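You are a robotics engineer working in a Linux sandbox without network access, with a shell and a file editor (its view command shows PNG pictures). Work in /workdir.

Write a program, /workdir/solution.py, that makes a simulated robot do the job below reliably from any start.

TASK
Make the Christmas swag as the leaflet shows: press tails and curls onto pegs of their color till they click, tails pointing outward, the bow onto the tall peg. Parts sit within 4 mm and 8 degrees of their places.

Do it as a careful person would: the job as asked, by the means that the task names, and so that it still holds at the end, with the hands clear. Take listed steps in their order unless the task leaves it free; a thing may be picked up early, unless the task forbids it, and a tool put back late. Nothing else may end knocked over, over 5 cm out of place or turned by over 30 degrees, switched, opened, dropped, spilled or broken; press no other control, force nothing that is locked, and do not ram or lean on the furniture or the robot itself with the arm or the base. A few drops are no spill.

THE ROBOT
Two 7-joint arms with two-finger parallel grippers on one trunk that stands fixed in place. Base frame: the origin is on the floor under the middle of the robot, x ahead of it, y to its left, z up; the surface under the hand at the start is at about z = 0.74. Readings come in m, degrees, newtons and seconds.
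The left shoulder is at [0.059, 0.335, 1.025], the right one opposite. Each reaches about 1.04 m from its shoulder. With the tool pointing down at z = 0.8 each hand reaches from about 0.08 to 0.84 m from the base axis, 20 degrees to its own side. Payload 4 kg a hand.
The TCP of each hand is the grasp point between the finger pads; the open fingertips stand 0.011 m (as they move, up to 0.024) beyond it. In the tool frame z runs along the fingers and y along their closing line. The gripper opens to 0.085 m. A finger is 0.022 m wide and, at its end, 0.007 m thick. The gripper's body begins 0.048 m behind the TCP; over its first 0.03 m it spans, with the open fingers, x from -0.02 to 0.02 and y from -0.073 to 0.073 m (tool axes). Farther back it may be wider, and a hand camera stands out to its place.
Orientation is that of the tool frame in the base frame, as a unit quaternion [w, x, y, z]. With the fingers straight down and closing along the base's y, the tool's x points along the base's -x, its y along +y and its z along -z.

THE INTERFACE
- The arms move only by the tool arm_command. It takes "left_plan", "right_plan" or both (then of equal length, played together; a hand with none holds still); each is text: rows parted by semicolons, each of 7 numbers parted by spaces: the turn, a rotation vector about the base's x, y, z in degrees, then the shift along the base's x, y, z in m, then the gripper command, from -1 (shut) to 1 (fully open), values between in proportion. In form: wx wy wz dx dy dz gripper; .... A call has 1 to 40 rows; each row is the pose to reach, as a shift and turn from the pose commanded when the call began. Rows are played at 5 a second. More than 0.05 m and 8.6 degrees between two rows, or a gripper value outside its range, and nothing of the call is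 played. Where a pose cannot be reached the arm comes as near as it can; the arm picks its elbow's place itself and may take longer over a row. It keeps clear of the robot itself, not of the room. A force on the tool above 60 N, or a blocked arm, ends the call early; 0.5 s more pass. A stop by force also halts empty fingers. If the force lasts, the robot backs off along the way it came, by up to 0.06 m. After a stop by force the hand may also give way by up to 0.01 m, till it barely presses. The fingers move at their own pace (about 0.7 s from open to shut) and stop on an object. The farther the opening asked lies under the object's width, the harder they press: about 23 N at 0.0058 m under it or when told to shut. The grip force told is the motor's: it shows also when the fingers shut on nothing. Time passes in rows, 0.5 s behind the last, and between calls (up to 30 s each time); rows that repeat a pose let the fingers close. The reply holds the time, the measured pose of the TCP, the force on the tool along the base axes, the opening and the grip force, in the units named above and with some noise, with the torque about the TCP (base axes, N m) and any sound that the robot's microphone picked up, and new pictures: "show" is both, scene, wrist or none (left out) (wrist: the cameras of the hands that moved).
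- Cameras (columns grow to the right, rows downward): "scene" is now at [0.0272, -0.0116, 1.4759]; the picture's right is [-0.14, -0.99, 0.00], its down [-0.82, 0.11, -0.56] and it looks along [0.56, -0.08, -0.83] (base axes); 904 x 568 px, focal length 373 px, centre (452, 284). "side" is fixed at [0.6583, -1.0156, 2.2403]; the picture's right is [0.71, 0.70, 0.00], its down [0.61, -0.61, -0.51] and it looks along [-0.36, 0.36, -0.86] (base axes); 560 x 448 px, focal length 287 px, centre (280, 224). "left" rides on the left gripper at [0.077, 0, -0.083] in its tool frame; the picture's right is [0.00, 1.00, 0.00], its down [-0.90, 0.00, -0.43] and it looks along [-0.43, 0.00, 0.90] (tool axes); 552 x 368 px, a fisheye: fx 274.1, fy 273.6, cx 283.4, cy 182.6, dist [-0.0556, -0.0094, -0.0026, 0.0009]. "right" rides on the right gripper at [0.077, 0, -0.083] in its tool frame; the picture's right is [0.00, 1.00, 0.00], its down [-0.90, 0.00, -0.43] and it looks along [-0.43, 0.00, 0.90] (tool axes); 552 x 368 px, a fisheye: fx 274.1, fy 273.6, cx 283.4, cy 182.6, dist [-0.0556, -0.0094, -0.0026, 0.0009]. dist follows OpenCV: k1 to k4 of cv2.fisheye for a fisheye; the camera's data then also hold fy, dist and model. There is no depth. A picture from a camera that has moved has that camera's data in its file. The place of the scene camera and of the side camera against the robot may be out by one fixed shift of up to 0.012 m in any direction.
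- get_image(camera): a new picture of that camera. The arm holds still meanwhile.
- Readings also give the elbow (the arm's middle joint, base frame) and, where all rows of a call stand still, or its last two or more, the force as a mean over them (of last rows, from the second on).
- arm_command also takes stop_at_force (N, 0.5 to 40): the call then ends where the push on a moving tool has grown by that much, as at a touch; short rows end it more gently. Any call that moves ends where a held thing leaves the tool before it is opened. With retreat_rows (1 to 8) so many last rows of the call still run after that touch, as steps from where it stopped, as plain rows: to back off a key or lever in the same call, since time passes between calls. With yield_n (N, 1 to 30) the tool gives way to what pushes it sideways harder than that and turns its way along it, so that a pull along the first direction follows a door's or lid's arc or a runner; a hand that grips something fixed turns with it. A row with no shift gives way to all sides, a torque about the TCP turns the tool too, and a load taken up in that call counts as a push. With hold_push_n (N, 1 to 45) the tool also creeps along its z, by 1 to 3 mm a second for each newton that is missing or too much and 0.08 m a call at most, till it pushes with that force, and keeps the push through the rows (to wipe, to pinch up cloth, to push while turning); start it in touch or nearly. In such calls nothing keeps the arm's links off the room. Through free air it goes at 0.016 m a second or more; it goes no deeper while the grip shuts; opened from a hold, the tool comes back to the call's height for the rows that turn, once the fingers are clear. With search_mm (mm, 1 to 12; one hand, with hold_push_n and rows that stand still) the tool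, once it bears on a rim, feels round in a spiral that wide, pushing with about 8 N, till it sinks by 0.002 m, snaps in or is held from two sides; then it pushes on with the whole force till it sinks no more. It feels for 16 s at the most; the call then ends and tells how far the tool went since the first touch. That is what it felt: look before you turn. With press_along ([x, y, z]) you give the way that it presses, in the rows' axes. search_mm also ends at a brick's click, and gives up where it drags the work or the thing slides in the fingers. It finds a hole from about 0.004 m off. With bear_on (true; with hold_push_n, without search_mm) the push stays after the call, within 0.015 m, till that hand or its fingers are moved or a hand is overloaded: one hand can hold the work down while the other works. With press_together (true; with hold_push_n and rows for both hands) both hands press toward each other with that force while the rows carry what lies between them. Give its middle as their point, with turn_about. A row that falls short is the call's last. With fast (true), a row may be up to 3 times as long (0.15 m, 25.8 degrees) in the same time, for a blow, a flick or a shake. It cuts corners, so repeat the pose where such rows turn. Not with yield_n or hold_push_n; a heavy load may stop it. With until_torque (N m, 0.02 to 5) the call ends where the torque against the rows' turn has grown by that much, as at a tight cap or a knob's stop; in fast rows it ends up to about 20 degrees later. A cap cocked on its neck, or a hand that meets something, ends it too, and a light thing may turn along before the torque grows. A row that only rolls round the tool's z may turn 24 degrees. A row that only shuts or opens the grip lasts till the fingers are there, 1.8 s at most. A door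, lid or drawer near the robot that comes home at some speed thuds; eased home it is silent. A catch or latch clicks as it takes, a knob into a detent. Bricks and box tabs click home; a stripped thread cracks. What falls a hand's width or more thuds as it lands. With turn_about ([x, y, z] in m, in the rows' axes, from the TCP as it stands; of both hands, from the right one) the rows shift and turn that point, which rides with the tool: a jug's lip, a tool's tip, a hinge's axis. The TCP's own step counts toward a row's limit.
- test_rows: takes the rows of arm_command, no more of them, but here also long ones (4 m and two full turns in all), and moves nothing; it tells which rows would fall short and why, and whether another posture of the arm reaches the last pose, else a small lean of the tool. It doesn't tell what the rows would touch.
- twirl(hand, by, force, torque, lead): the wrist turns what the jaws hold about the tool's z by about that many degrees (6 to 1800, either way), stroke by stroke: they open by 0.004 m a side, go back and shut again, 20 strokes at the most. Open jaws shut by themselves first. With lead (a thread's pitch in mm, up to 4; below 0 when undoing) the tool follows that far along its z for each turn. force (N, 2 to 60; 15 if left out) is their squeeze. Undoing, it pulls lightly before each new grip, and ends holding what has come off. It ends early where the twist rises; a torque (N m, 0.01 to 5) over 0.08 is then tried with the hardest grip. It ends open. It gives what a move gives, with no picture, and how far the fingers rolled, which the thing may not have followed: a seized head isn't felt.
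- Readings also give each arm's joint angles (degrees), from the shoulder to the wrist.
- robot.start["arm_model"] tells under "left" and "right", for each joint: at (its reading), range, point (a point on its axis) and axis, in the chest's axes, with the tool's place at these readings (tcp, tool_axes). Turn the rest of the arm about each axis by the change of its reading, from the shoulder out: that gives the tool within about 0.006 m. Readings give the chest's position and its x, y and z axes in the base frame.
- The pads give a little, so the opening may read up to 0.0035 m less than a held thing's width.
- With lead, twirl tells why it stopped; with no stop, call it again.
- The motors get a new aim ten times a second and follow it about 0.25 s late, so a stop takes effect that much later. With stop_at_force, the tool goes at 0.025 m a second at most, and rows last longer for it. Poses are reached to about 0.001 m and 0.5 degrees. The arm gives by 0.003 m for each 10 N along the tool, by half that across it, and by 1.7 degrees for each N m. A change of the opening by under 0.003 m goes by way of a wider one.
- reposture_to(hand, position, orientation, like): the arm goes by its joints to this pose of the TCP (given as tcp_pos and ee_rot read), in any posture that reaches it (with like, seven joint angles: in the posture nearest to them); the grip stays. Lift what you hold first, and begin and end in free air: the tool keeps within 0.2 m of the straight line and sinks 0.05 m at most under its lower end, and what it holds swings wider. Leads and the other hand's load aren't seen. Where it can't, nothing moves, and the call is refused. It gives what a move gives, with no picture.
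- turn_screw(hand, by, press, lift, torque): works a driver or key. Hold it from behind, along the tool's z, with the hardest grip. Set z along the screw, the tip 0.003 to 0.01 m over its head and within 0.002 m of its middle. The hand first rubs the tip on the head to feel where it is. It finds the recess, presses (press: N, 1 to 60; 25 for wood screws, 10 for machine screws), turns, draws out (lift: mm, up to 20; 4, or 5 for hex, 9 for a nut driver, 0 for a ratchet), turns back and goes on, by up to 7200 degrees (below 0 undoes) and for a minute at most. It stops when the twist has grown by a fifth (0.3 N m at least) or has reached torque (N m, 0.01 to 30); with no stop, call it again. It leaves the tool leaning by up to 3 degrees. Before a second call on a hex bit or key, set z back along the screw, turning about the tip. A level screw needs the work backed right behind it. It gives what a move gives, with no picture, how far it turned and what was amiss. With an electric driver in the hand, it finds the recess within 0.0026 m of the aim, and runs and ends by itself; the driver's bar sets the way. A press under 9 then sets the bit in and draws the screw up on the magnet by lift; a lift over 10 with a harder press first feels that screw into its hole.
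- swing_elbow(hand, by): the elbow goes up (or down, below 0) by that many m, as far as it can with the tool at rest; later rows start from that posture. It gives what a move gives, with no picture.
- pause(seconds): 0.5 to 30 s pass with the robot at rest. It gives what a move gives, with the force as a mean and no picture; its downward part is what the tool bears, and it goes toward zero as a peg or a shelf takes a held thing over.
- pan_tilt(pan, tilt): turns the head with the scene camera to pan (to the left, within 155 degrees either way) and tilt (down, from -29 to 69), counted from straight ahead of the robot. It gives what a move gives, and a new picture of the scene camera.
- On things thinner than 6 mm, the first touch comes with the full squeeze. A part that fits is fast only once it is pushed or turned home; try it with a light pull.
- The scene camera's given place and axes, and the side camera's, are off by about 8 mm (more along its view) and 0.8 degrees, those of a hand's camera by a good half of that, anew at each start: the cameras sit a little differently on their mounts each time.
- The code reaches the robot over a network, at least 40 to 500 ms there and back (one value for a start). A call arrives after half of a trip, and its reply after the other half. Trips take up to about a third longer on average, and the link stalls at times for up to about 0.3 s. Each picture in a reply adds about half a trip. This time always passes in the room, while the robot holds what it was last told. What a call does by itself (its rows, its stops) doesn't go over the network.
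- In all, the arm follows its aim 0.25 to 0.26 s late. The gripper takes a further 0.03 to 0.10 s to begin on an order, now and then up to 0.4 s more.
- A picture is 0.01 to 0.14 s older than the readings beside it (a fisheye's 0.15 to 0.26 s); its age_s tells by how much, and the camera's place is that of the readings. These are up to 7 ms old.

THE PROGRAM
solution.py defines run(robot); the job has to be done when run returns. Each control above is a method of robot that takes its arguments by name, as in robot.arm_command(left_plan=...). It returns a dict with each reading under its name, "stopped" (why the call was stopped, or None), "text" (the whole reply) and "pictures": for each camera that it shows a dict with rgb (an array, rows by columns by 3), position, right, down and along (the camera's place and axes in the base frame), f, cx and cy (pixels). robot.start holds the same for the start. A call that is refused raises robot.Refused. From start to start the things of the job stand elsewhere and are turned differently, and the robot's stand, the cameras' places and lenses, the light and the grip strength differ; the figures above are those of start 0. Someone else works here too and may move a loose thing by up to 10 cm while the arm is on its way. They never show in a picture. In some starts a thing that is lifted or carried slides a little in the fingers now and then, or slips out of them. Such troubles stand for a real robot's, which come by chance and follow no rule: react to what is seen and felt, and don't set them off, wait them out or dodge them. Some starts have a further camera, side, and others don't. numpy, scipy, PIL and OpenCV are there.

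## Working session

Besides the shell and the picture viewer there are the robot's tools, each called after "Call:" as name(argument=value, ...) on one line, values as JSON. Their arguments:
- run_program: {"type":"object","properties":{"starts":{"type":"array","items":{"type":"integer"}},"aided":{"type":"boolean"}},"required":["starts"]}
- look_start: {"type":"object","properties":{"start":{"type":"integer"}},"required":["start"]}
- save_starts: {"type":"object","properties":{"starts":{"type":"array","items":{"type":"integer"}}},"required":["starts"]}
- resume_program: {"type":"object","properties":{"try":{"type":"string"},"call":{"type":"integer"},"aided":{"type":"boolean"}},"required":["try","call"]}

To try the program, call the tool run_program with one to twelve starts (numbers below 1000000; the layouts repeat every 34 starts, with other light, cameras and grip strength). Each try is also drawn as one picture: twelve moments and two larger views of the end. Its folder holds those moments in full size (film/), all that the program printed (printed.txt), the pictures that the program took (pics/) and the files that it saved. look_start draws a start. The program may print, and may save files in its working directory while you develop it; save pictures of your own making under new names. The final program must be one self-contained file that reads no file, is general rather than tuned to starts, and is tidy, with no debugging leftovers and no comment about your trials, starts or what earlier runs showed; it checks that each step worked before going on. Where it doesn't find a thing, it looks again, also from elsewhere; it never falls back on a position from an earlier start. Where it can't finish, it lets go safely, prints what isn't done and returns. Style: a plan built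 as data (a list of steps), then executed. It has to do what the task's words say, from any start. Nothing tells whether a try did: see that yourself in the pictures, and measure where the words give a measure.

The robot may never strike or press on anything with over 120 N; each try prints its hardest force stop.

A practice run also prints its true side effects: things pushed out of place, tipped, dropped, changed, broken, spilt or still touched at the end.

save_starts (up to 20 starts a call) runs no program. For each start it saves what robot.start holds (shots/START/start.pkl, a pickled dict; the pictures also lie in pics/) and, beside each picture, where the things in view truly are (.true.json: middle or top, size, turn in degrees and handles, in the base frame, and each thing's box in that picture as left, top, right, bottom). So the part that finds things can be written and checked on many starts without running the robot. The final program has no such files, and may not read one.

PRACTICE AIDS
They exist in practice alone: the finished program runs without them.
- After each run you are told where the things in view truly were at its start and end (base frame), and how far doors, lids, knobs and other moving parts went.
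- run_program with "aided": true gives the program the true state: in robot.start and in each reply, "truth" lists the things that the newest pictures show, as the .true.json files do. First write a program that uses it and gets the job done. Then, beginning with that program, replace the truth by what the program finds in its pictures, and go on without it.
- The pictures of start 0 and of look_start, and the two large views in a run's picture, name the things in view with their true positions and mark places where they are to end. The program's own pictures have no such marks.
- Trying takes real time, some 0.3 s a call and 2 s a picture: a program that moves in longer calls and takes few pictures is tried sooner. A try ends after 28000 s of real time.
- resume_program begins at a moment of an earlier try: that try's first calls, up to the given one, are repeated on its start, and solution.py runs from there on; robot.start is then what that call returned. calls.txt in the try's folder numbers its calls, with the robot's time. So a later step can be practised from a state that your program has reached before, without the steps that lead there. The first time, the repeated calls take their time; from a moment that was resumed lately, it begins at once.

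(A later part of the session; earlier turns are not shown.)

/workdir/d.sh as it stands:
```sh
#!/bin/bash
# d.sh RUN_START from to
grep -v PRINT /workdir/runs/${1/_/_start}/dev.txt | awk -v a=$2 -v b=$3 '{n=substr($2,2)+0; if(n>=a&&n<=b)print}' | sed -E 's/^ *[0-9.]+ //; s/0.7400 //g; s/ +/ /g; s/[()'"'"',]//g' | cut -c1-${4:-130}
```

Call:
run_program(starts=[1,22,7,0,13,3,2,4], aided=true)

```text
start 1: the program ran to its end; ended at 1195 s after 511 calls; force stops 0; side effects: none; picture: runs/014_start1/film.png
truly, at the start (base frame, m): wire tree frame middle [0.482, 0.053, 0.763], turned -88.0 degrees; dotted ribbon tails middle [0.278, 0.39, 0.757], turned 1.0 degrees; dotted ribbon tails middle [0.246, 0.573, 0.757], turned 70.0 degrees; dotted ribbon tails middle [0.408, 0.415, 0.757], turned 0.0 degrees; dotted ribbon tails middle [0.454, 0.573, 0.757], turned -111.0 degrees; striped ribbon tails middle [0.261, -0.444, 0.757], turned 6.0 degrees; striped ribbon tails middle [0.265, -0.602, 0.757], turned -87.0 degrees; striped ribbon tails middle [0.39, -0.466, 0.757], turned -2.0 degrees; striped ribbon tails middle [0.423, -0.626, 0.757], turned 86.0 degrees; jute curl bundle middle [0.585, 0.382, 0.779], turned 147.0 degrees; jute curl bundle middle [0.53, 0.462, 0.779], turned -90.0 degrees; jute curl bundle middle [0.735, 0.395, 0.779], turned 45.0 degrees; jute curl bundle middle [0.602, 0.564, 0.779], turned 48.0 degrees; red mesh curl bundle middle [0.264, -0.156, 0.779], turned -76.0 degrees; red mesh curl bundle middle [0.254, -0.257, 0.779], turned 42.0 degrees; red mesh curl bundle middle [0.419, -0.308, 0.779], turned 19.0 degrees
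truly, at the end (base frame, m): wire tree frame middle [0.481, 0.049, 0.763], turned -88.0 degrees; dotted ribbon tails middle [0.586, -0.073, 0.765], turned -8.0 degrees; dotted ribbon tails middle [0.311, 0.192, 0.765], turned -168.0 degrees; dotted ribbon tails middle [0.642, 0.204, 0.765], turned -8.0 degrees; dotted ribbon tails middle [0.385, -0.08, 0.765], turned -168.0 degrees; striped ribbon tails middle [0.491, -0.227, 0.765], turned -87.0 degrees; striped ribbon tails middle [0.344, 0.071, 0.765], turned -168.0 degrees; striped ribbon tails middle [0.617, 0.08, 0.765], turned -8.0 degrees; striped ribbon tails middle [0.473, 0.299, 0.765], turned 92.0 degrees; jute curl bundle middle [0.485, -0.059, 0.787], turned 92.0 degrees; jute curl bundle middle [0.48, 0.091, 0.787], turned -88.0 degrees; jute curl bundle middle [0.487, -0.126, 0.787], turned 0.0 degrees; jute curl bundle middle [0.482, 0.016, 0.787], turned 0.0 degrees; red mesh curl bundle middle [0.555, 0.123, 0.787], turned -89.0 degrees; red mesh curl bundle middle [0.428, -0.021, 0.787], turned -179.0 degrees; red mesh curl bundle middle [0.54, -0.017, 0.787], turned 1.0 degrees
snaps 19 setbacks 1 clock 1195.1 real 1908 cpu 210

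start 22: the program ran to its end; ended at 565 s after 193 calls; force stops 0; side effects: pressed on wallx- with the arm or base; picture: runs/014_start22/film.png
truly, at the start (base frame, m): wire tree frame middle [0.434, 0.099, 0.763], turned 95.0 degrees; dotted ribbon tails middle [0.324, 0.555, 0.757], turned -2.0 degrees; dotted ribbon tails middle [0.305, 0.732, 0.757], turned -37.0 degrees; dotted ribbon tails middle [0.453, 0.48, 0.757], turned -1.0 degrees; dotted ribbon tails middle [0.467, 0.653, 0.757], turned -2.0 degrees; striped ribbon tails middle [0.294, -0.309, 0.757], turned -68.0 degrees; striped ribbon tails middle [0.333, -0.487, 0.757], turned 5.0 degrees; striped ribbon tails middle [0.483, -0.351, 0.757], turned 6.0 degrees; striped ribbon tails middle [0.468, -0.528, 0.757], turned 0.0 degrees; jute curl bundle middle [0.57, 0.683, 0.779], turned -172.0 degrees; jute curl bundle middle [0.654, 0.711, 0.779], turned -74.0 degrees; jute curl bundle middle [0.762, 0.517, 0.779], turned 85.0 degrees; jute curl bundle middle [0.58, 0.596, 0.779], turned 73.0 degrees; red mesh curl bundle middle [0.717, -0.363, 0.779], turned -169.0 degrees; red mesh curl bundle middle [0.424, -0.221, 0.779], turned 7.0 degrees; red mesh curl bundle middle [0.677, -0.25, 0.779], turned -7.0 degrees
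truly, at the end (base frame, m): wire tree frame middle [0.433, 0.099, 0.763], turned 95.0 degrees; dotted ribbon tails middle [0.322, 0.215, 0.765], turned 176.0 degrees; dotted ribbon tails middle [0.341, 0.722, 0.757], turned -49.0 degrees; dotted ribbon tails middle [0.611, -0.034, 0.765], turned 16.0 degrees; dotted ribbon tails middle [0.281, -0.064, 0.765], turned 175.0 degrees; striped ribbon tails middle [0.294, -0.309, 0.757], turned -68.0 degrees; striped ribbon tails middle [0.333, -0.487, 0.757], turned 5.0 degrees; striped ribbon tails middle [0.483, -0.351, 0.757], turned 6.0 degrees; striped ribbon tails middle [0.468, -0.528, 0.757], turned 0.0 degrees; jute curl bundle middle [0.57, 0.683, 0.779], turned -172.0 degrees; jute curl bundle middle [0.654, 0.711, 0.779], turned -74.0 degrees; jute curl bundle middle [0.762, 0.517, 0.779], turned 85.0 degrees; jute curl bundle middle [0.58, 0.596, 0.779], turned 73.0 degrees; red mesh curl bundle middle [0.717, -0.363, 0.779], turned -169.0 degrees; red mesh curl bundle middle [0.424, -0.221, 0.779], turned 7.0 degrees; red mesh curl bundle middle [0.677, -0.25, 0.779], turned -7.0 degrees
snaps 3 setbacks 15 clock 564.5 real 947 cpu 148

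start 7: the program ran to its end; ended at 1137 s after 446 calls; force stops 0; side effects: none; picture: runs/014_start7/film.png
truly, at the start (base frame, m): wire tree frame middle [0.483, 0.114, 0.763], turned -82.0 degrees; dotted ribbon tails middle [0.35, 0.478, 0.757], turned -119.0 degrees; dotted ribbon tails middle [0.424, 0.671, 0.757], turned 12.0 degrees; dotted ribbon tails middle [0.518, 0.505, 0.757], turned -17.0 degrees; dotted ribbon tails middle [0.581, 0.684, 0.757], turned 4.0 degrees; striped ribbon tails middle [0.367, -0.249, 0.757], turned 78.0 degrees; striped ribbon tails middle [0.361, -0.477, 0.757], turned 92.0 degrees; striped ribbon tails middle [0.508, -0.345, 0.757], turned 0.0 degrees; striped ribbon tails middle [0.51, -0.527, 0.757], turned -1.0 degrees; jute curl bundle middle [0.649, 0.46, 0.779], turned -24.0 degrees; jute curl bundle middle [0.71, 0.689, 0.779], turned 175.0 degrees; jute curl bundle middle [0.798, 0.492, 0.779], turned -45.0 degrees; jute curl bundle middle [0.685, 0.561, 0.779], turned -150.0 degrees; red mesh curl bundle middle [0.708, -0.523, 0.779], turned -173.0 degrees; red mesh curl bundle middle [0.817, -0.528, 0.779], turned 103.0 degrees; red mesh curl bundle middle [0.612, -0.484, 0.779], turned 92.0 degrees
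truly, at the end (base frame, m): wire tree frame middle [0.473, 0.116, 0.763], turned -82.0 degrees; dotted ribbon tails middle [0.39, -0.022, 0.765], turned -162.0 degrees; dotted ribbon tails middle [0.59, 0.005, 0.765], turned -2.0 degrees; dotted ribbon tails middle [0.29, 0.242, 0.765], turned -162.0 degrees; dotted ribbon tails middle [0.618, 0.286, 0.765], turned -2.0 degrees; striped ribbon tails middle [0.441, 0.364, 0.765], turned 97.0 degrees; striped ribbon tails middle [0.51, -0.158, 0.765], turned -82.0 degrees; striped ribbon tails middle [0.334, 0.124, 0.765], turned -162.0 degrees; striped ribbon tails middle [0.605, 0.16, 0.765], turned -3.0 degrees; jute curl bundle middle [0.478, 0.083, 0.787], turned -83.0 degrees; jute curl bundle middle [0.487, 0.009, 0.787], turned 97.0 degrees; jute curl bundle middle [0.496, -0.058, 0.787], turned -174.0 degrees; jute curl bundle middle [0.468, 0.157, 0.787], turned -173.0 degrees; red mesh curl bundle middle [0.538, 0.056, 0.787], turned -83.0 degrees; red mesh curl bundle middle [0.427, 0.041, 0.787], turned 98.0 degrees; red mesh curl bundle middle [0.534, 0.126, 0.787], turned 97.0 degrees
snaps 19 setbacks 0 clock 1136.4 real 1755 cpu 191

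start 0: the program ran to its end; ended at 2366 s after 922 calls; force stops 0; side effects: none; picture: runs/014_start0/film.png
truly, at the start (base frame, m): wire tree frame middle [0.518, -0.076, 0.763], turned -89.0 degrees; dotted ribbon tails middle [0.33, 0.364, 0.757], turned -6.0 degrees; dotted ribbon tails middle [0.332, 0.509, 0.757], turned -93.0 degrees; dotted ribbon tails middle [0.475, 0.369, 0.757], turned -174.0 degrees; dotted ribbon tails middle [0.51, 0.524, 0.757], turned 71.0 degrees; striped ribbon tails middle [0.326, -0.424, 0.757], turned -4.0 degrees; striped ribbon tails middle [0.307, -0.703, 0.757], turned 168.0 degrees; striped ribbon tails middle [0.476, -0.442, 0.757], turned -171.0 degrees; striped ribbon tails middle [0.496, -0.653, 0.757], turned -9.0 degrees; jute curl bundle middle [0.459, 0.248, 0.779], turned -154.0 degrees; jute curl bundle middle [0.638, 0.279, 0.779], turned -62.0 degrees; jute curl bundle middle [0.576, 0.399, 0.779], turned 96.0 degrees; jute curl bundle middle [0.639, 0.518, 0.779], turned -8.0 degrees; red mesh curl bundle middle [0.595, -0.378, 0.779], turned -108.0 degrees; red mesh curl bundle middle [0.594, -0.53, 0.779], turned -19.0 degrees; red mesh curl bundle middle [0.343, -0.559, 0.779], turned -136.0 degrees
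truly, at the end (base frame, m): wire tree frame middle [0.521, -0.067, 0.763], turned -88.0 degrees; dotted ribbon tails middle [0.349, 0.074, 0.765], turned -167.0 degrees; dotted ribbon tails middle [0.425, -0.196, 0.765], turned -168.0 degrees; dotted ribbon tails middle [0.627, -0.187, 0.765], turned -6.0 degrees; dotted ribbon tails middle [0.68, 0.089, 0.765], turned -7.0 degrees; striped ribbon tails middle [0.533, -0.343, 0.765], turned -87.0 degrees; striped ribbon tails middle [0.656, -0.035, 0.765], turned -7.0 degrees; striped ribbon tails middle [0.383, -0.047, 0.765], turned -167.0 degrees; striped ribbon tails middle [0.509, 0.182, 0.765], turned 93.0 degrees; jute curl bundle middle [0.522, -0.1, 0.787], turned -178.0 degrees; jute curl bundle middle [0.525, -0.175, 0.787], turned -88.0 degrees; jute curl bundle middle [0.519, -0.025, 0.787], turned 92.0 degrees; jute curl bundle middle [0.528, -0.242, 0.787], turned -90.0 degrees; red mesh curl bundle middle [0.669, 0.411, 0.779], turned -135.0 degrees; red mesh curl bundle middle [0.442, 0.001, 0.787], turned 1.0 degrees; red mesh curl bundle middle [0.46, -0.068, 0.787], turned -89.0 degrees
snaps 16 setbacks 5 clock 2343.5 real 3619 cpu 698

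start 13: the program ran to its end; ended at 1604 s after 591 calls; force stops 0; side effects: none; picture: runs/014_start13/film.png
truly, at the start (base frame, m): wire tree frame middle [0.412, -0.022, 0.763], turned -84.0 degrees; dotted ribbon tails middle [0.257, 0.346, 0.757], turned -148.0 degrees; dotted ribbon tails middle [0.313, 0.531, 0.757], turned -18.0 degrees; dotted ribbon tails middle [0.439, 0.332, 0.757], turned -7.0 degrees; dotted ribbon tails middle [0.478, 0.564, 0.757], turned 72.0 degrees; striped ribbon tails middle [0.286, -0.394, 0.757], turned 18.0 degrees; striped ribbon tails middle [0.261, -0.676, 0.757], turned 1.0 degrees; striped ribbon tails middle [0.455, -0.479, 0.757], turned 85.0 degrees; striped ribbon tails middle [0.407, -0.66, 0.757], turned 3.0 degrees; jute curl bundle middle [0.823, 0.356, 0.779], turned -39.0 degrees; jute curl bundle middle [0.574, 0.44, 0.779], turned 112.0 degrees; jute curl bundle middle [0.592, 0.31, 0.779], turned 3.0 degrees; jute curl bundle middle [0.653, 0.568, 0.779], turned 86.0 degrees; red mesh curl bundle middle [0.517, -0.334, 0.779], turned -165.0 degrees; red mesh curl bundle middle [0.603, -0.549, 0.779], turned 44.0 degrees; red mesh curl bundle middle [0.591, -0.701, 0.779], turned -120.0 degrees
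truly, at the end (base frame, m): wire tree frame middle [0.403, -0.028, 0.763], turned -85.0 degrees; dotted ribbon tails middle [0.314, -0.162, 0.765], turned -165.0 degrees; dotted ribbon tails middle [0.515, -0.145, 0.765], turned -5.0 degrees; dotted ribbon tails middle [0.554, 0.135, 0.765], turned -5.0 degrees; dotted ribbon tails middle [0.224, 0.105, 0.765], turned -165.0 degrees; striped ribbon tails middle [0.428, -0.303, 0.765], turned -86.0 degrees; striped ribbon tails middle [0.537, 0.01, 0.765], turned -6.0 degrees; striped ribbon tails middle [0.264, -0.014, 0.765], turned -166.0 degrees; striped ribbon tails middle [0.381, 0.221, 0.765], turned 94.0 degrees; jute curl bundle middle [0.419, -0.203, 0.787], turned -87.0 degrees; jute curl bundle middle [0.406, -0.061, 0.787], turned 94.0 degrees; jute curl bundle middle [0.399, 0.013, 0.787], turned 4.0 degrees; jute curl bundle middle [0.413, -0.136, 0.787], turned 94.0 degrees; red mesh curl bundle middle [0.472, 0.05, 0.787], turned -176.0 degrees; red mesh curl bundle middle [0.463, -0.021, 0.787], turned 94.0 degrees; red mesh curl bundle middle [0.321, 0.036, 0.787], turned -85.0 degrees
snaps 19 setbacks 0 clock 1603.3 real 2379 cpu 290

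start 3: the program ran to its end; ended at 1465 s after 524 calls; force stops 0; side effects: none; picture: runs/014_start3/film.png
truly, at the start (base frame, m): wire tree frame middle [0.475, 0.085, 0.763], turned -88.0 degrees; dotted ribbon tails middle [0.356, 0.445, 0.757], turned -7.0 degrees; dotted ribbon tails middle [0.38, 0.694, 0.757], turned -3.0 degrees; dotted ribbon tails middle [0.515, 0.475, 0.757], turned 2.0 degrees; dotted ribbon tails middle [0.51, 0.67, 0.757], turned -6.0 degrees; striped ribbon tails middle [0.355, -0.287, 0.757], turned -152.0 degrees; striped ribbon tails middle [0.376, -0.502, 0.757], turned -8.0 degrees; striped ribbon tails middle [0.585, -0.372, 0.757], turned 2.0 degrees; striped ribbon tails middle [0.526, -0.532, 0.757], turned -10.0 degrees; jute curl bundle middle [0.745, 0.578, 0.779], turned -74.0 degrees; jute curl bundle middle [0.654, 0.597, 0.779], turned -124.0 degrees; jute curl bundle middle [0.643, 0.452, 0.779], turned 70.0 degrees; jute curl bundle middle [0.734, 0.454, 0.779], turned -53.0 degrees; red mesh curl bundle middle [0.716, -0.417, 0.779], turned 125.0 degrees; red mesh curl bundle middle [0.538, -0.213, 0.779], turned 83.0 degrees; red mesh curl bundle middle [0.61, -0.247, 0.779], turned 91.0 degrees
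truly, at the end (base frame, m): wire tree frame middle [0.469, 0.101, 0.763], turned -89.0 degrees; dotted ribbon tails middle [0.37, -0.026, 0.765], turned -169.0 degrees; dotted ribbon tails middle [0.633, 0.253, 0.765], turned -8.0 degrees; dotted ribbon tails middle [0.572, -0.023, 0.765], turned -9.0 degrees; dotted ribbon tails middle [0.302, 0.248, 0.765], turned -168.0 degrees; striped ribbon tails middle [0.466, 0.351, 0.765], turned 91.0 degrees; striped ribbon tails middle [0.474, -0.175, 0.765], turned -88.0 degrees; striped ribbon tails middle [0.332, 0.124, 0.765], turned -168.0 degrees; striped ribbon tails middle [0.606, 0.13, 0.765], turned -8.0 degrees; jute curl bundle middle [0.47, -0.007, 0.787], turned -179.0 degrees; jute curl bundle middle [0.47, 0.068, 0.787], turned 180.0 degrees; jute curl bundle middle [0.469, 0.143, 0.787], turned 91.0 degrees; jute curl bundle middle [0.471, -0.074, 0.787], turned -89.0 degrees; red mesh curl bundle middle [0.53, 0.104, 0.787], turned 180.0 degrees; red mesh curl bundle middle [0.544, 0.174, 0.787], turned -180.0 degrees; red mesh curl bundle middle [0.392, 0.172, 0.787], turned 90.0 degrees
snaps 19 setbacks 2 clock 1464.9 real 2141 cpu 225

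start 2: the program ran to its end; ended at 2325 s after 852 calls; force stops 0; side effects: none; picture: runs/014_start2/film.png
truly, at the start (base frame, m): wire tree frame middle [0.419, 0.051, 0.763], turned 76.0 degrees; dotted ribbon tails middle [0.301, 0.51, 0.757], turned 159.0 degrees; dotted ribbon tails middle [0.276, 0.673, 0.757], turned -3.0 degrees; dotted ribbon tails middle [0.566, 0.653, 0.757], turned -93.0 degrees; dotted ribbon tails middle [0.429, 0.677, 0.757], turned -4.0 degrees; striped ribbon tails middle [0.271, -0.331, 0.757], turned -6.0 degrees; striped ribbon tails middle [0.259, -0.498, 0.757], turned -71.0 degrees; striped ribbon tails middle [0.416, -0.353, 0.757], turned 6.0 degrees; striped ribbon tails middle [0.415, -0.507, 0.757], turned 3.0 degrees; jute curl bundle middle [0.626, 0.523, 0.779], turned 122.0 degrees; jute curl bundle middle [0.479, 0.545, 0.779], turned 27.0 degrees; jute curl bundle middle [0.69, 0.429, 0.779], turned -42.0 degrees; jute curl bundle middle [0.801, 0.532, 0.779], turned 7.0 degrees; red mesh curl bundle middle [0.536, -0.313, 0.779], turned -30.0 degrees; red mesh curl bundle middle [0.756, -0.348, 0.779], turned -149.0 degrees; red mesh curl bundle middle [0.556, -0.542, 0.779], turned 75.0 degrees
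truly, at the end (base frame, m): wire tree frame middle [0.412, 0.058, 0.763], turned 76.0 degrees; dotted ribbon tails middle [0.344, 0.204, 0.765], turned 156.0 degrees; dotted ribbon tails middle [0.537, -0.126, 0.765], turned -3.0 degrees; dotted ribbon tails middle [0.54, 0.155, 0.765], turned -5.0 degrees; dotted ribbon tails middle [0.215, -0.047, 0.765], turned 156.0 degrees; striped ribbon tails middle [0.478, 0.326, 0.765], turned 77.0 degrees; striped ribbon tails middle [0.539, 0.001, 0.765], turned -2.0 degrees; striped ribbon tails middle [0.273, 0.064, 0.765], turned 158.0 degrees; striped ribbon tails middle [0.353, -0.185, 0.765], turned -103.0 degrees; jute curl bundle middle [0.42, 0.09, 0.787], turned 76.0 degrees; jute curl bundle middle [0.402, 0.017, 0.787], turned -15.0 degrees; jute curl bundle middle [0.438, 0.163, 0.787], turned -14.0 degrees; jute curl bundle middle [0.454, 0.228, 0.787], turned 75.0 degrees; red mesh curl bundle middle [0.353, 0.071, 0.787], turned -15.0 degrees; red mesh curl bundle middle [0.469, -0.354, 0.779], turned -135.0 degrees; red mesh curl bundle middle [0.321, 0.007, 0.787], turned 76.0 degrees
snaps 16 setbacks 3 clock 2323.3 real 3602 cpu 746

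start 4: the program ran to its end; ended at 1438 s after 543 calls; force stops 0; side effects: none; picture: runs/014_start4/film.png
truly, at the start (base frame, m): wire tree frame middle [0.545, 0.049, 0.763], turned -90.0 degrees; dotted ribbon tails middle [0.352, 0.479, 0.757], turned 2.0 degrees; dotted ribbon tails middle [0.397, 0.634, 0.757], turned -174.0 degrees; dotted ribbon tails middle [0.536, 0.416, 0.757], turned -110.0 degrees; dotted ribbon tails middle [0.566, 0.606, 0.757], turned -66.0 degrees; striped ribbon tails middle [0.37, -0.38, 0.757], turned -169.0 degrees; striped ribbon tails middle [0.347, -0.571, 0.757], turned -52.0 degrees; striped ribbon tails middle [0.508, -0.395, 0.757], turned 0.0 degrees; striped ribbon tails middle [0.548, -0.555, 0.757], turned 8.0 degrees; jute curl bundle middle [0.772, 0.443, 0.779], turned 91.0 degrees; jute curl bundle middle [0.337, 0.344, 0.779], turned -101.0 degrees; jute curl bundle middle [0.694, 0.434, 0.779], turned -105.0 degrees; jute curl bundle middle [0.761, 0.528, 0.779], turned -115.0 degrees; red mesh curl bundle middle [0.614, -0.319, 0.779], turned 121.0 degrees; red mesh curl bundle middle [0.899, -0.505, 0.779], turned -35.0 degrees; red mesh curl bundle middle [0.466, -0.251, 0.779], turned 11.0 degrees
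truly, at the end (base frame, m): wire tree frame middle [0.534, 0.054, 0.763], turned -89.0 degrees; dotted ribbon tails middle [0.637, -0.07, 0.765], turned -9.0 degrees; dotted ribbon tails middle [0.435, -0.074, 0.765], turned -169.0 degrees; dotted ribbon tails middle [0.697, 0.206, 0.765], turned -10.0 degrees; dotted ribbon tails middle [0.366, 0.201, 0.765], turned -169.0 degrees; striped ribbon tails middle [0.54, -0.222, 0.765], turned -87.0 degrees; striped ribbon tails middle [0.397, 0.077, 0.765], turned -168.0 degrees; striped ribbon tails middle [0.67, 0.083, 0.765], turned -8.0 degrees; striped ribbon tails middle [0.53, 0.304, 0.765], turned 92.0 degrees; jute curl bundle middle [0.536, -0.054, 0.787], turned 1.0 degrees; jute curl bundle middle [0.537, -0.121, 0.787], turned -89.0 degrees; jute curl bundle middle [0.533, 0.096, 0.787], turned -90.0 degrees; jute curl bundle middle [0.535, 0.021, 0.787], turned 180.0 degrees; red mesh curl bundle middle [0.591, -0.013, 0.787], turned -180.0 degrees; red mesh curl bundle middle [0.479, -0.015, 0.787], turned 1.0 degrees; red mesh curl bundle middle [0.609, 0.127, 0.787], turned 179.0 degrees
snaps 19 setbacks 4 clock 1437.5 real 2169 cpu 223
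```

```bash
cd /workdir; cat /tmp/c.txt; ./d.sh 014_22 0 200 170 | grep -v "STEP\|  frame" | tail -n +8 | head -90
```

```text
0 (0.56,0.51)l13[60>-30](11s)>l0[0>0] (0.66,0.20)l17[0>0 t90](24s)>l11[60>-30](10s)>l0[0>0] (0.36,0.22)l16[0>0 t90](50s)>l11[60>-30](13s)>l0[0>0] (0.51,0.44)FAIL(1s) (0.65,-0.60)r17[0>0 t90](41s)>r11[-30>60](6s)>r0[0>0] 158
1 (0.60,0.49)FAIL(0s) (0.81,0.43)FAIL(1s) (0.70,-0.27)l12[45>-45](15s)>l0[0>0](3s) (0.52,0.61)l16[0>0 t90](32s)>l11[-30>60](4s)>l0[0>0] (0.33,0.59)l13[-30>60](11s)>l0[0>0] 68
2 (0.62,0.64)l15[0>0 t90](39s)>l11[-30>60](6s)>l0[0>0] (0.49,0.47)l16[0>0 t90](49s)>l11[60>-30](13s)>l0[0>0] (0.54,0.59)FAIL(1s) (0.42,0.63)l11[60>-30](16s)>l0[0>0] (0.65,-0.42)r17[0>0 t90](58s)>r11[-30>60](12s)>r0[0>0] 195
3 (0.53,0.49)l13[45>-45](14s)>l0[0>0] (0.73,0.53)l17[15>15 t90](29s)>l11[60>-30](11s)>l0[0>0] (0.68,0.39)FAIL(1s) (0.50,-0.56)r12[-30>60](11s)>l1[0>0] (0.35,0.35)l16[0>0 t90](84s)>l11[60>-30](10s)>l0[0>0] 166
4 (0.68,0.57)l17[15>15 t90](26s)>l11[-30>60](5s)>l0[0>0] (0.63,0.53)l15[0>0 t90](18s)>l11[60>-30](4s)>l0[0>0] (0.43,0.51)l15[0>0 t90](20s)>l11[60>-30](9s)>l0[0>0] (0.80,0.66)FAIL(1s) (0.91,0.59)FAIL(2s) 87
5 (0.46,0.24)l12[-30>60](15s)>l0[0>0] (0.61,0.57)l17[0>0 t90](48s)>l11[-30>60](8s)>l0[0>0] (0.26,-0.65)r11[-30>60](10s)>l1[0>0] (0.62,-0.41)r15[45>-45](9s)>l1[0>0] (0.81,0.45)l17[0>0 t90](30s)>l11[-30>60](10s)>l0[0>0] 134
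6 (0.72,0.42)l13[-30>60](7s)>l0[0>0] (0.60,0.34)l12[-30>60](17s)>l0[0>0] (0.31,0.43)l11[-30>60](10s)>l0[0>0] (0.87,0.40)FAIL(1s) (0.31,-0.39)r12[-30>60](8s)>l1[0>0] 47
7 (0.67,0.64)FAIL(1s) (0.77,0.58)FAIL(1s) (0.63,-0.24)r17[0>0 t90](61s)>r11[-30>60](7s)>r0[0>0] (0.55,-0.56)r11[-30>60](12s)>r0[0>0] (0.42,-0.21)r16[-45>45](21s)>r0[0>0] 105
#73 choose l dot0.4244 0.6544 y-1.6 t0 s0.92 c1.3 tw [135. 51.] ln -0.0 -0.0 sk 0 
#80 held w0.0160 -0.0001 -0.0000 0.0011 y-0.2 t1
#83 frame True 0.4324 0.1121 y94.9 t0 -0.0001 -0.0000 0.0011 y-0.2 t1
#85 frame True 0.4333 0.1117 y94.6 t0 -0.0001 -0.0000 0.0011 y-0.2 t1
#89 SNAP 1 touches 1
#92 choose l dot0.4104 0.4805 y-1.0 t0 s0.93 c0.3 tw [155. 232.] ln -0.0 -0.0 sk 0 
#99 held w0.0161 -0.0006 -0.0000 -0.0004 y0.2 t0
#101 frame True 0.4324 0.1120 y94.9 t0 -0.0006 -0.0000 -0.0004 y0.2 t0
#103 frame True 0.4318 0.1113 y95.1 t0 -0.0006 -0.0000 -0.0004 y0.2 t0
#107 SNAP 2 touches 1
#110 choose l dot0.2815 0.5559 y-1.6 t0 s0.93 c5.2 tw [131. 16.] ln -0.0 -0.0 sk 0 
#117 held w0.0160 -0.0004 -0.0000 -0.0006 y-0.4 t0
#120 frame True 0.4322 0.1122 y95.0 t0 -0.0004 -0.0000 -0.0006 y-0.4 t0
#122 frame True 0.4327 0.1126 y95.1 t0 -0.0004 -0.0000 -0.0006 y-0.4 t0
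#126 SNAP 3 touches 1
#129 choose l dot0.2709 0.7575 y-37.0 t0 s0.92 c23.8 tw [130. 149.] ln -34.0 -40.0 sk 30 STAGE 0.3470 0.6120 y0.0 t0
#134 SETBACK the fingers did not close on the dotted tail as they should
#138 stock 16 short {}
#140 choose l dot0.2802 0.7574 y-40.5 t0 s0.92 c24.6 tw [306. 320.] ln 34.0 40.0 sk 30 STAGE 0.2830 0.6760 y0.0 t0
#145 SETBACK the fingers did not close on the dotted tail as they should
#150 stock 16 short {}
#152 choose l dot0.2987 0.7569 y-46.2 t0 s0.90 c23.8 tw [121. 149.] ln -34.0 -40.0 sk 30 STAGE 0.3470 0.6120 y0.0 t0
#157 SETBACK the fingers did not close on the dotted tail as they should
#161 stock 16 short {}
#163 choose l dot0.3068 0.7564 y-49.4 t0 s0.90 c24.5 tw [298. 303.] ln 34.0 40.0 sk 30 STAGE 0.4136 0.5684 y-45.0 t0
#168 SETBACK the fingers did not close on the dotted tail as they should
#173 stock 17 short {}
#174 swing_elbow left [-92.6 35.2 -67.9 90.0 -146.4 -77.5 164.8] [-85.3 27.9 -50.8 90.3 -157.3 -72.5 174.8]
#174 !! swing_elbow None None [left hand out of reach approached as far as the arm can: row 1]
#176 choose l dot0.3134 0.7537 y-48.8 t0 s0.90 c16.2 tw [ 75. 139.] ln -9.0 -10.0 sk 30 STAGE 0.3470 0.6120 y0.0 t0
#177 swing_elbow left [-93.7 29.6 -53.1 116.4 -137.7 -38.8 139.4] [-71.1 21.1 -20.4 117.1 -164.9 -30.9 165.1]
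#177 !! swing_elbow None None [left hand out of reach approached as far as the arm can: row 1]
#178 !! arm_command None None [left hand out of reach approached as far as the arm can: row 13 row 13: joint 7 at its end 1 is at the shoulder; short by 0.005 m and 8.0 d
#178 SETBACK the left arm fell short
#180 swing_elbow left [-97.0 71.9 -100.8 111.6 -92.7 -96.7 169.2] [-98.8 56.9 -85.9 111.7 -101.2 -76.8 172.3]
#182 choose l dot0.3134 0.7536 y-49.0 t0 s0.90 c16.2 tw [ 75. 139.] ln -9.0 -10.0 sk 30 STAGE 0.3470 0.6120 y0.0 t0
#183 swing_elbow left [-103.6 51.5 -84.6 115.7 -111.9 -64.0 116.1] [-93.5 30.5 -54.8 115.9 -136.2 -39.9 137.6]
#184 !! arm_command None None [left hand out of reach approached as far as the arm can: row 13 row 13: joint 7 at its end 1 is at the shoulder; short by 0.005 m and 7.0 d
#184 SETBACK the left arm fell short
#185 !! arm_command stopped in row 1 left hand: the arm was blocked upper arm on something outside; the commanded pose is now the measured one None []
#185 SETBACK stopped in row 1 left hand: the arm was blocked upper arm on something outside; the commanded pose is now the measured one
#186 !! arm_command stopped in row 2 left hand: the arm was blocked upper arm on something outside; the commanded pose is now the measured one None [left hand out of reac
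#186 SETBACK stopped in row 2 left hand: the arm was blocked upper arm on something outside; the commanded pose is now the measured one
#187 !! arm_command stopped in row 1 left hand: the arm was blocked upper arm on something outside; the commanded pose is now the measured one None []
#187 SETBACK stopped in row 1 left hand: the arm was blocked upper arm on something outside; the commanded pose is now the measured one
#188 !! arm_command stopped in row 2 left hand: the arm was blocked; the commanded pose is now the measured one None [left hand out of reach approached as far as the arm 
#188 SETBACK stopped in row 2 left hand: the arm was blocked; the commanded pose is now the measured one
#189 !! arm_command stopped in row 1 left hand: the arm was blocked upper arm on something outside; the commanded pose is now the measured one None []
#189 SETBACK stopped in row 1 left hand: the arm was blocked upper arm on something outside; the commanded pose is now the measured one
#190 !! arm_command stopped in row 1 left hand: the arm was blocked upper arm on something outside; the commanded pose is now the measured one None []
#190 SETBACK stopped in row 1 left hand: the arm was blocked upper arm on something outside; the commanded pose is now the measured one
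#191 !! arm_command stopped in row 1 left hand: the arm was blocked upper arm on something outside; the commanded pose is now the measured one None []
#191 SETBACK stopped in row 1 left hand: the arm was blocked upper arm on something outside; the commanded pose is now the measured one
#192 !! arm_command stopped in row 1 left hand: the arm was blocked upper arm on something outside; the commanded pose is now the measured one None []
#192 SETBACK stopped in row 1 left hand: the arm was blocked upper arm on something outside; the commanded pose is now the measured one
#193 !! arm_command stopped in row 1 left hand: the arm was blocked upper arm on something outside; the commanded pose is now the measured one None []
#193 SETBACK stopped in row 1 left hand: the arm was blocked upper arm on something outside; the commanded pose is now the measured one
#193 STOPPED
```

View /workdir/runs/014_start1/film.png

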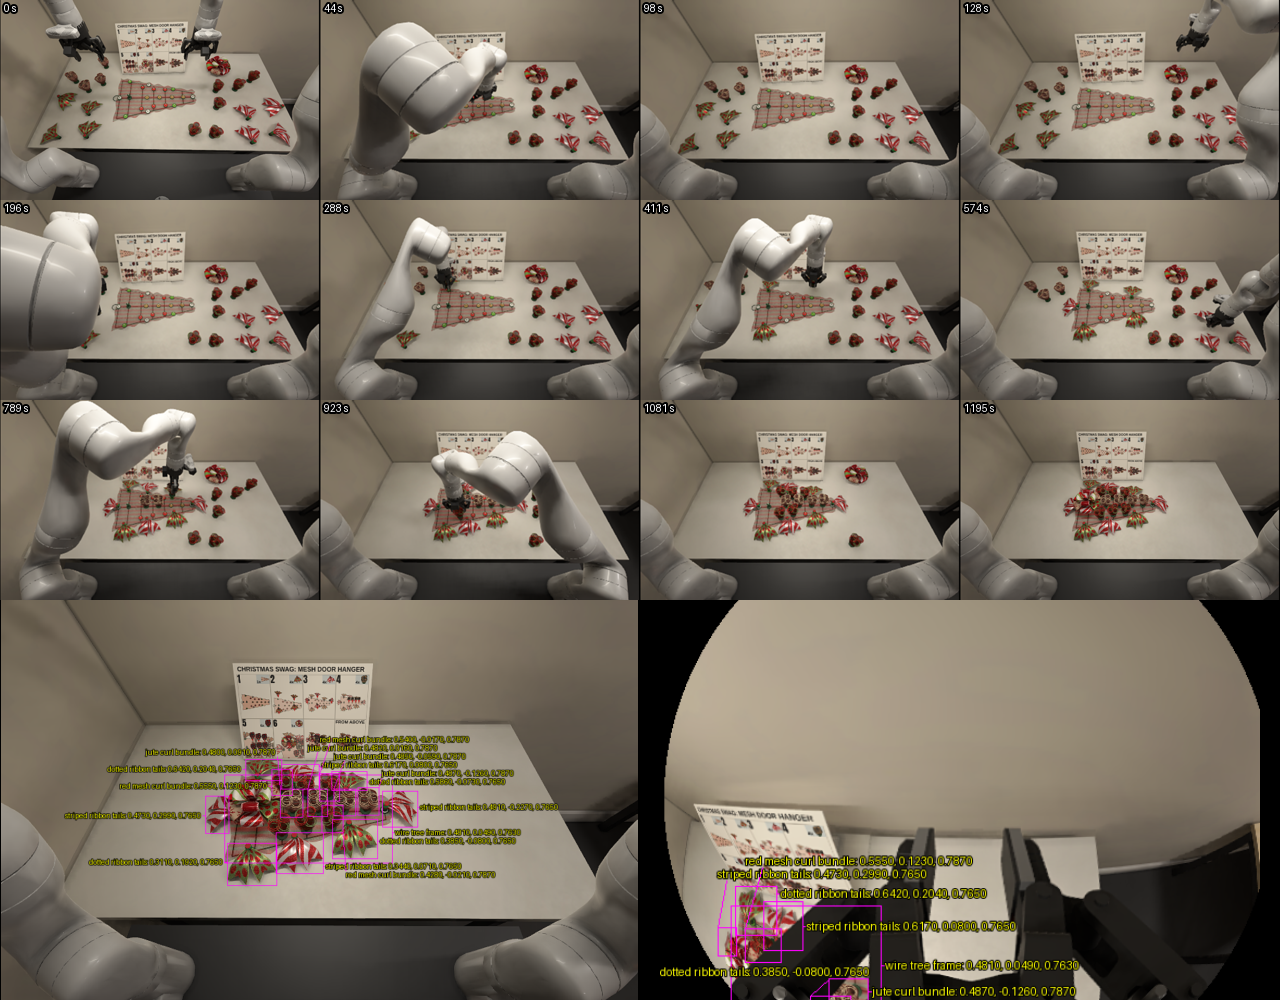

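```bash
cd /workdir && cat jl.py; python3 jl.py runs/014_start22 126 186 left | cut -c1-170; grep -n "STAGE\|held" runs/013_start22/dev.txt | head -12 | cut -c1-200
```

```text
import pickle,sys,numpy as np
np.set_printoptions(suppress=True,precision=3,linewidth=200)
L=pickle.load(open(sys.argv[1]+'/log.pkl','rb'))
a,b=int(sys.argv[2]),int(sys.argv[3])
for e in L:
    if a<=e['n']<=b and 'kw' in e:
        kw=e['kw'];h='left' if 'left_plan' in kw or kw.get('hand')=='left' else 'right'
        if len(sys.argv)>4 and h!=sys.argv[4]: continue
        if h+'_tcp_pos' not in e: continue
        rows=kw.get(h+'_plan','').split(';')
        if kw.get('show') and len(sys.argv)>4: continue
        print(e['n'],'%.0f'%e['clock'],h[0],'/'.join(e['tags'][-2:]),len(rows),e[h+'_tcp_pos'],np.round(e[h+'_joint angles']).astype(int),np.round(e[h+'_elbow'],2),'F',e[h+'_contact_force'],'w%.4f'%e[h+'_grip_width'],(e['stopped'] or '')[:30],e.get('heard') or '')
126 366 l press_on/let_go 4 [0.3721, 0.2113, 0.8153] [ -8  33 -39 124  36  35 127] [0.28 0.37 1.38] F [0.4, 0.9, -0.3] w0.0241  
127 372 l look_at/travel 20 [0.324, 0.4533, 0.8851] [-48  14 -19 128  -4  40  92] [0.12 0.41 1.43] F [0.7, 0.0, -0.4] w0.0241  
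128 376 l look_at/travel 18 [0.2738, 0.6837, 0.889] [-45  19  18 120 -13  30  12] [0.15 0.43 1.42] F [-0.1, 0.0, -0.6] w0.0241  
130 387 l pick_up/travel 16 [0.2661, 0.7532, 0.8901] [ -5  38  43 123  63  24   6] [0.32 0.36 1.35] F [-0.8, -0.2, 0.6] w0.0401  
131 389 l mount/pick_up 4 [0.2631, 0.7518, 0.828] [ -1  53  51 126  72  10 -11] [0.4  0.34 1.27] F [0.8, -0.3, -0.4] w0.0401  
133 392 l mount/pick_up 8 [0.2649, 0.7517, 0.7874] [  2  64  56 125  71   0 -17] [0.44 0.32 1.21] F [0.1, -0.8, 0.0] w0.0401  
134 394 l mount/pick_up 4 [0.2648, 0.7517, 0.7875] [  2  64  56 125  71   0 -17] [0.44 0.32 1.21] F [-0.1, 0.8, -0.5] w0.0000  
135 396 l regroup 4 [0.2648, 0.7516, 0.7876] [  2  64  56 125  71   0 -17] [0.44 0.32 1.21] F [-0.4, 0.0, -0.3] w0.0120  
136 397 l regroup/rise 4 [0.2647, 0.751, 0.8831] [ -6  39  42 124  65  23   4] [0.33 0.36 1.35] F [-0.4, 0.0, 0.5] w0.0120  
137 401 l look_at/travel 10 [0.2483, 0.686, 0.9976] [-52  16  13  98  -4  67  61] [0.13 0.42 1.43] F [-0.3, -0.4, -0.2] w0.0120  
139 407 l look_at/travel 10 [0.2833, 0.6819, 0.8894] [-41  19  22 120 -15  30  14] [0.16 0.43 1.42] F [-0.5, -0.2, 0.4] w0.0120  
141 420 l pick_up/travel 19 [0.2736, 0.7531, 0.8893] [ 13  62  82 125 -66  20 -48] [0.43 0.26 1.22] F [-0.2, 0.1, -1.1] w0.0402  
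142 422 l mount/pick_up 4 [0.2724, 0.7531, 0.8265] [  6  60  63 126 -81   4 -39] [0.43 0.3  1.23] F [-0.9, -0.1, 1.3] w0.0402  
144 425 l mount/pick_up 8 [0.2734, 0.7517, 0.7894] [ -5  57  44 126 -74 -13 -47] [0.41 0.37 1.25] F [0.2, -0.8, -0.8] w0.0402  
145 427 l mount/pick_up 4 [0.2735, 0.7516, 0.7895] [ -5  57  44 126 -74 -13 -48] [0.41 0.37 1.25] F [-0.1, 0.2, -0.1] w0.0000  
146 429 l regroup 4 [0.2735, 0.7516, 0.7895] [ -5  56  44 126 -74 -13 -48] [0.41 0.37 1.25] F [0.3, -0.1, -0.2] w0.0123  
147 431 l regroup/rise 4 [0.2721, 0.7507, 0.8835] [ 13  62  80 126 -66  18 -48] [0.43 0.25 1.22] F [0.6, 0.3, -0.3] w0.0123  
148 436 l look_at/travel 20 [0.3205, 0.6144, 0.9739] [  0  24  66 104 -24  68  22] [0.24 0.34 1.41] F [1.1, 0.0, 0.7] w0.0123  
149 437 l look_at/travel 3 [0.3041, 0.6733, 0.9957] [-13  25  60  96 -23  72  39] [0.24 0.38 1.4 ] F [-0.5, -0.3, -1.0] w0.0123  
151 443 l look_at/travel 6 [0.2983, 0.6804, 0.8904] [-14  27  58 119 -41  40  40] [0.25 0.38 1.4 ] F [0.7, -0.2, 1.1] w0.0123  
153 455 l pick_up/travel 17 [0.2917, 0.7518, 0.8898] [  8  47  65 127   8   4  65] [0.37 0.29 1.31] F [-0.3, -0.1, -0.3] w0.0402  
154 456 l mount/pick_up 4 [0.2903, 0.7528, 0.8274] [  4  57  59 128   5  -4  60] [0.42 0.31 1.25] F [0.0, -0.5, -0.3] w0.0402  
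156 460 l mount/pick_up 8 [0.2912, 0.7523, 0.7895] [  3  63  56 128   2  -9  57] [0.44 0.32 1.21] F [0.5, -0.2, -0.4] w0.0402  
157 462 l mount/pick_up 4 [0.2911, 0.7524, 0.7894] [  3  63  56 128   2  -9  57] [0.44 0.32 1.21] F [0.3, -0.3, -0.7] w0.0001  
158 463 l regroup 4 [0.2911, 0.7524, 0.7894] [  3  63  56 128   2  -9  57] [0.44 0.32 1.21] F [-0.1, 0.4, 0.3] w0.0118  
159 465 l regroup/rise 4 [0.2894, 0.7513, 0.8827] [  8  49  65 127   9   2  62] [0.38 0.3  1.3 ] F [0.0, -0.1, 0.0] w0.0118  
160 469 l look_at/travel 14 [0.322, 0.6774, 0.9978] [-12  29  63  93 -26  75  42] [0.26 0.38 1.39] F [0.8, 0.1, 0.8] w0.0118  
162 475 l look_at/travel 6 [0.3018, 0.6758, 0.8888] [-11  29  61 120 -45  41  44] [0.26 0.38 1.39] F [0.6, 1.0, 0.2] w0.0118  
164 487 l pick_up/travel 18 [0.3002, 0.7552, 0.8893] [   7   47   64  127 -131   -2   26] [0.37 0.3  1.31] F [0.0, 0.0, -0.1] w0.0400  
165 488 l mount/pick_up 4 [0.2976, 0.7531, 0.8285] [   7   61   65  129 -135   11   21] [0.43 0.29 1.23] F [0.1, 0.4, 0.5] w0.0400  
167 492 l mount/pick_up 8 [0.2995, 0.7507, 0.7886] [   7   69   64  129 -141   15   21] [0.45 0.29 1.17] F [0.3, 0.4, -0.6] w0.0400  
168 494 l mount/pick_up 4 [0.2993, 0.7507, 0.7887] [   7   68   64  129 -141   15   21] [0.45 0.29 1.17] F [0.1, 0.2, -0.9] w0.0002  
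169 495 l regroup 4 [0.2993, 0.7507, 0.7887] [   7   68   64  129 -141   15   21] [0.45 0.29 1.17] F [-0.1, -0.4, -0.6] w0.0119  
170 497 l regroup/rise 4 [0.3004, 0.7511, 0.8828] [   8   48   64  128 -129    0   24] [0.37 0.29 1.3 ] F [0.2, 0.2, 0.6] w0.0119  
171 502 l look_at/travel 20 [0.3317, 0.6449, 0.9845] [ -90   30  -61   95 -153  -71  160] [0.05 0.54 1.39] F [0.7, -1.3, 0.0] w0.0119  
172 503 l look_at/travel 2 [0.3278, 0.6745, 0.9976] [ -93   35  -68   90 -146  -78  165] [0.04 0.57 1.37] F [0.2, -0.6, 0.2] w0.0119  
174 508 l look_at/travel 1 [0.3276, 0.6743, 0.9975] [ -85   28  -51   90 -157  -72  175] [0.07 0.52 1.4 ] F [0.7, 0.2, 1.1] w0.0119  
175 510 l look_at/travel 6 [0.3026, 0.6774, 0.8889] [ -94   30  -53  116 -138  -39  139] [0.04 0.53 1.39] F [-0.6, 0.3, -0.4] w0.0119  
177 517 l pick_up/travel 1 [0.3026, 0.6775, 0.8893] [ -71   21  -20  117 -165  -31  165] [0.1  0.47 1.42] F [0.7, 0.6, 0.0] w0.0119  
178 521 l pick_up/travel 18 [0.3046, 0.7317, 0.8896] [ -97   75 -104  114  -89  -99  175] [-0.01  0.73  1.14] F [-0.5, 0.8, 0.9] w0.0400  
179 522 l regroup/rise 1 [0.3057, 0.7279, 0.89] [ -97   72 -101  112  -93  -97  169] [-0.    0.73  1.16] F [0.1, -0.2, 0.6] w0.0400  
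180 525 l look_at/travel 1 [0.3056, 0.7273, 0.8904] [ -99   57  -86  112 -101  -77  172] [-0.    0.67  1.26] F [0.1, 0.7, -0.6] w0.0400  
181 528 l look_at/travel 12 [0.3096, 0.6758, 0.8897] [-104   52  -85  116 -112  -64  116] [-0.03  0.65  1.29] F [0.0, 0.2, 0.6] w0.0400  
183 537 l pick_up/travel 1 [0.3094, 0.676, 0.8901] [ -94   30  -55  116 -136  -40  138] [0.04 0.54 1.39] F [0.0, 0.8, 0.0] w0.0400  
184 542 l pick_up/travel 18 [0.2993, 0.7328, 0.8935] [ -96   79 -108  114  -86 -107  175] [0.   0.74 1.11] F [0.3, -0.7, 0.6] w0.0400  
185 543 l regroup/rise 1 [0.2996, 0.7332, 0.8931] [ -96   79 -108  114  -86 -106  175] [0.   0.74 1.11] F [-1.0, 0.8, 2.0] w0.0400 stopped in row 1 (left hand):  
186 547 l regroup 5 [0.3055, 0.724, 0.8761] [ -96   80 -106  115  -87 -104  174] [0.   0.74 1.11] F [0.5, -1.3, 0.5] w0.0400 stopped in row 2 (left hand):  
19: 249.7 #80   held w0.0519 (-0.0000 -0.0002 0.0006 y-0.1 t0)
26: 289.0 #99   held w0.0522 (0.0001 0.0000 -0.0001 y0.0 t0)
33: 326.1 #118   held w0.0522 (0.0000 0.0021 0.0001 y0.1 t0)
40: 365.8 #137   held w0.0522 (0.0002 -0.0000 0.0006 y0.2 t0)
48: 411.0 #159   held w0.0520 (-0.0005 0.0000 -0.0003 y-0.1 t0)
55: 456.4 #179   held w0.0498 (-0.0002 -0.0009 -0.0010 y-0.1 t0)
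63: 502.1 #202   held w0.0522 (-0.0000 -0.0030 -0.0002 y-0.2 t0)
77: 575.6 #238   held w0.0504 (0.0007 -0.0002 -0.0007 y-0.3 t0)
110: 725.2 #269   held w0.0224 (0.0000 0.0032 0.0007 y-0.7 t1)
117: 775.3 #292   held w0.0161 (-0.0003 0.0000 -0.0003 y0.0 t4)
143: 978.2 #406   held w0.0160 (0.0011 0.0000 -0.0023 y1.5 t2)
144: 980.3 #407 !! arm_command stopped in row 7 (left hand): the held thing left the tool; the commanded pose is now the measured one None []
```

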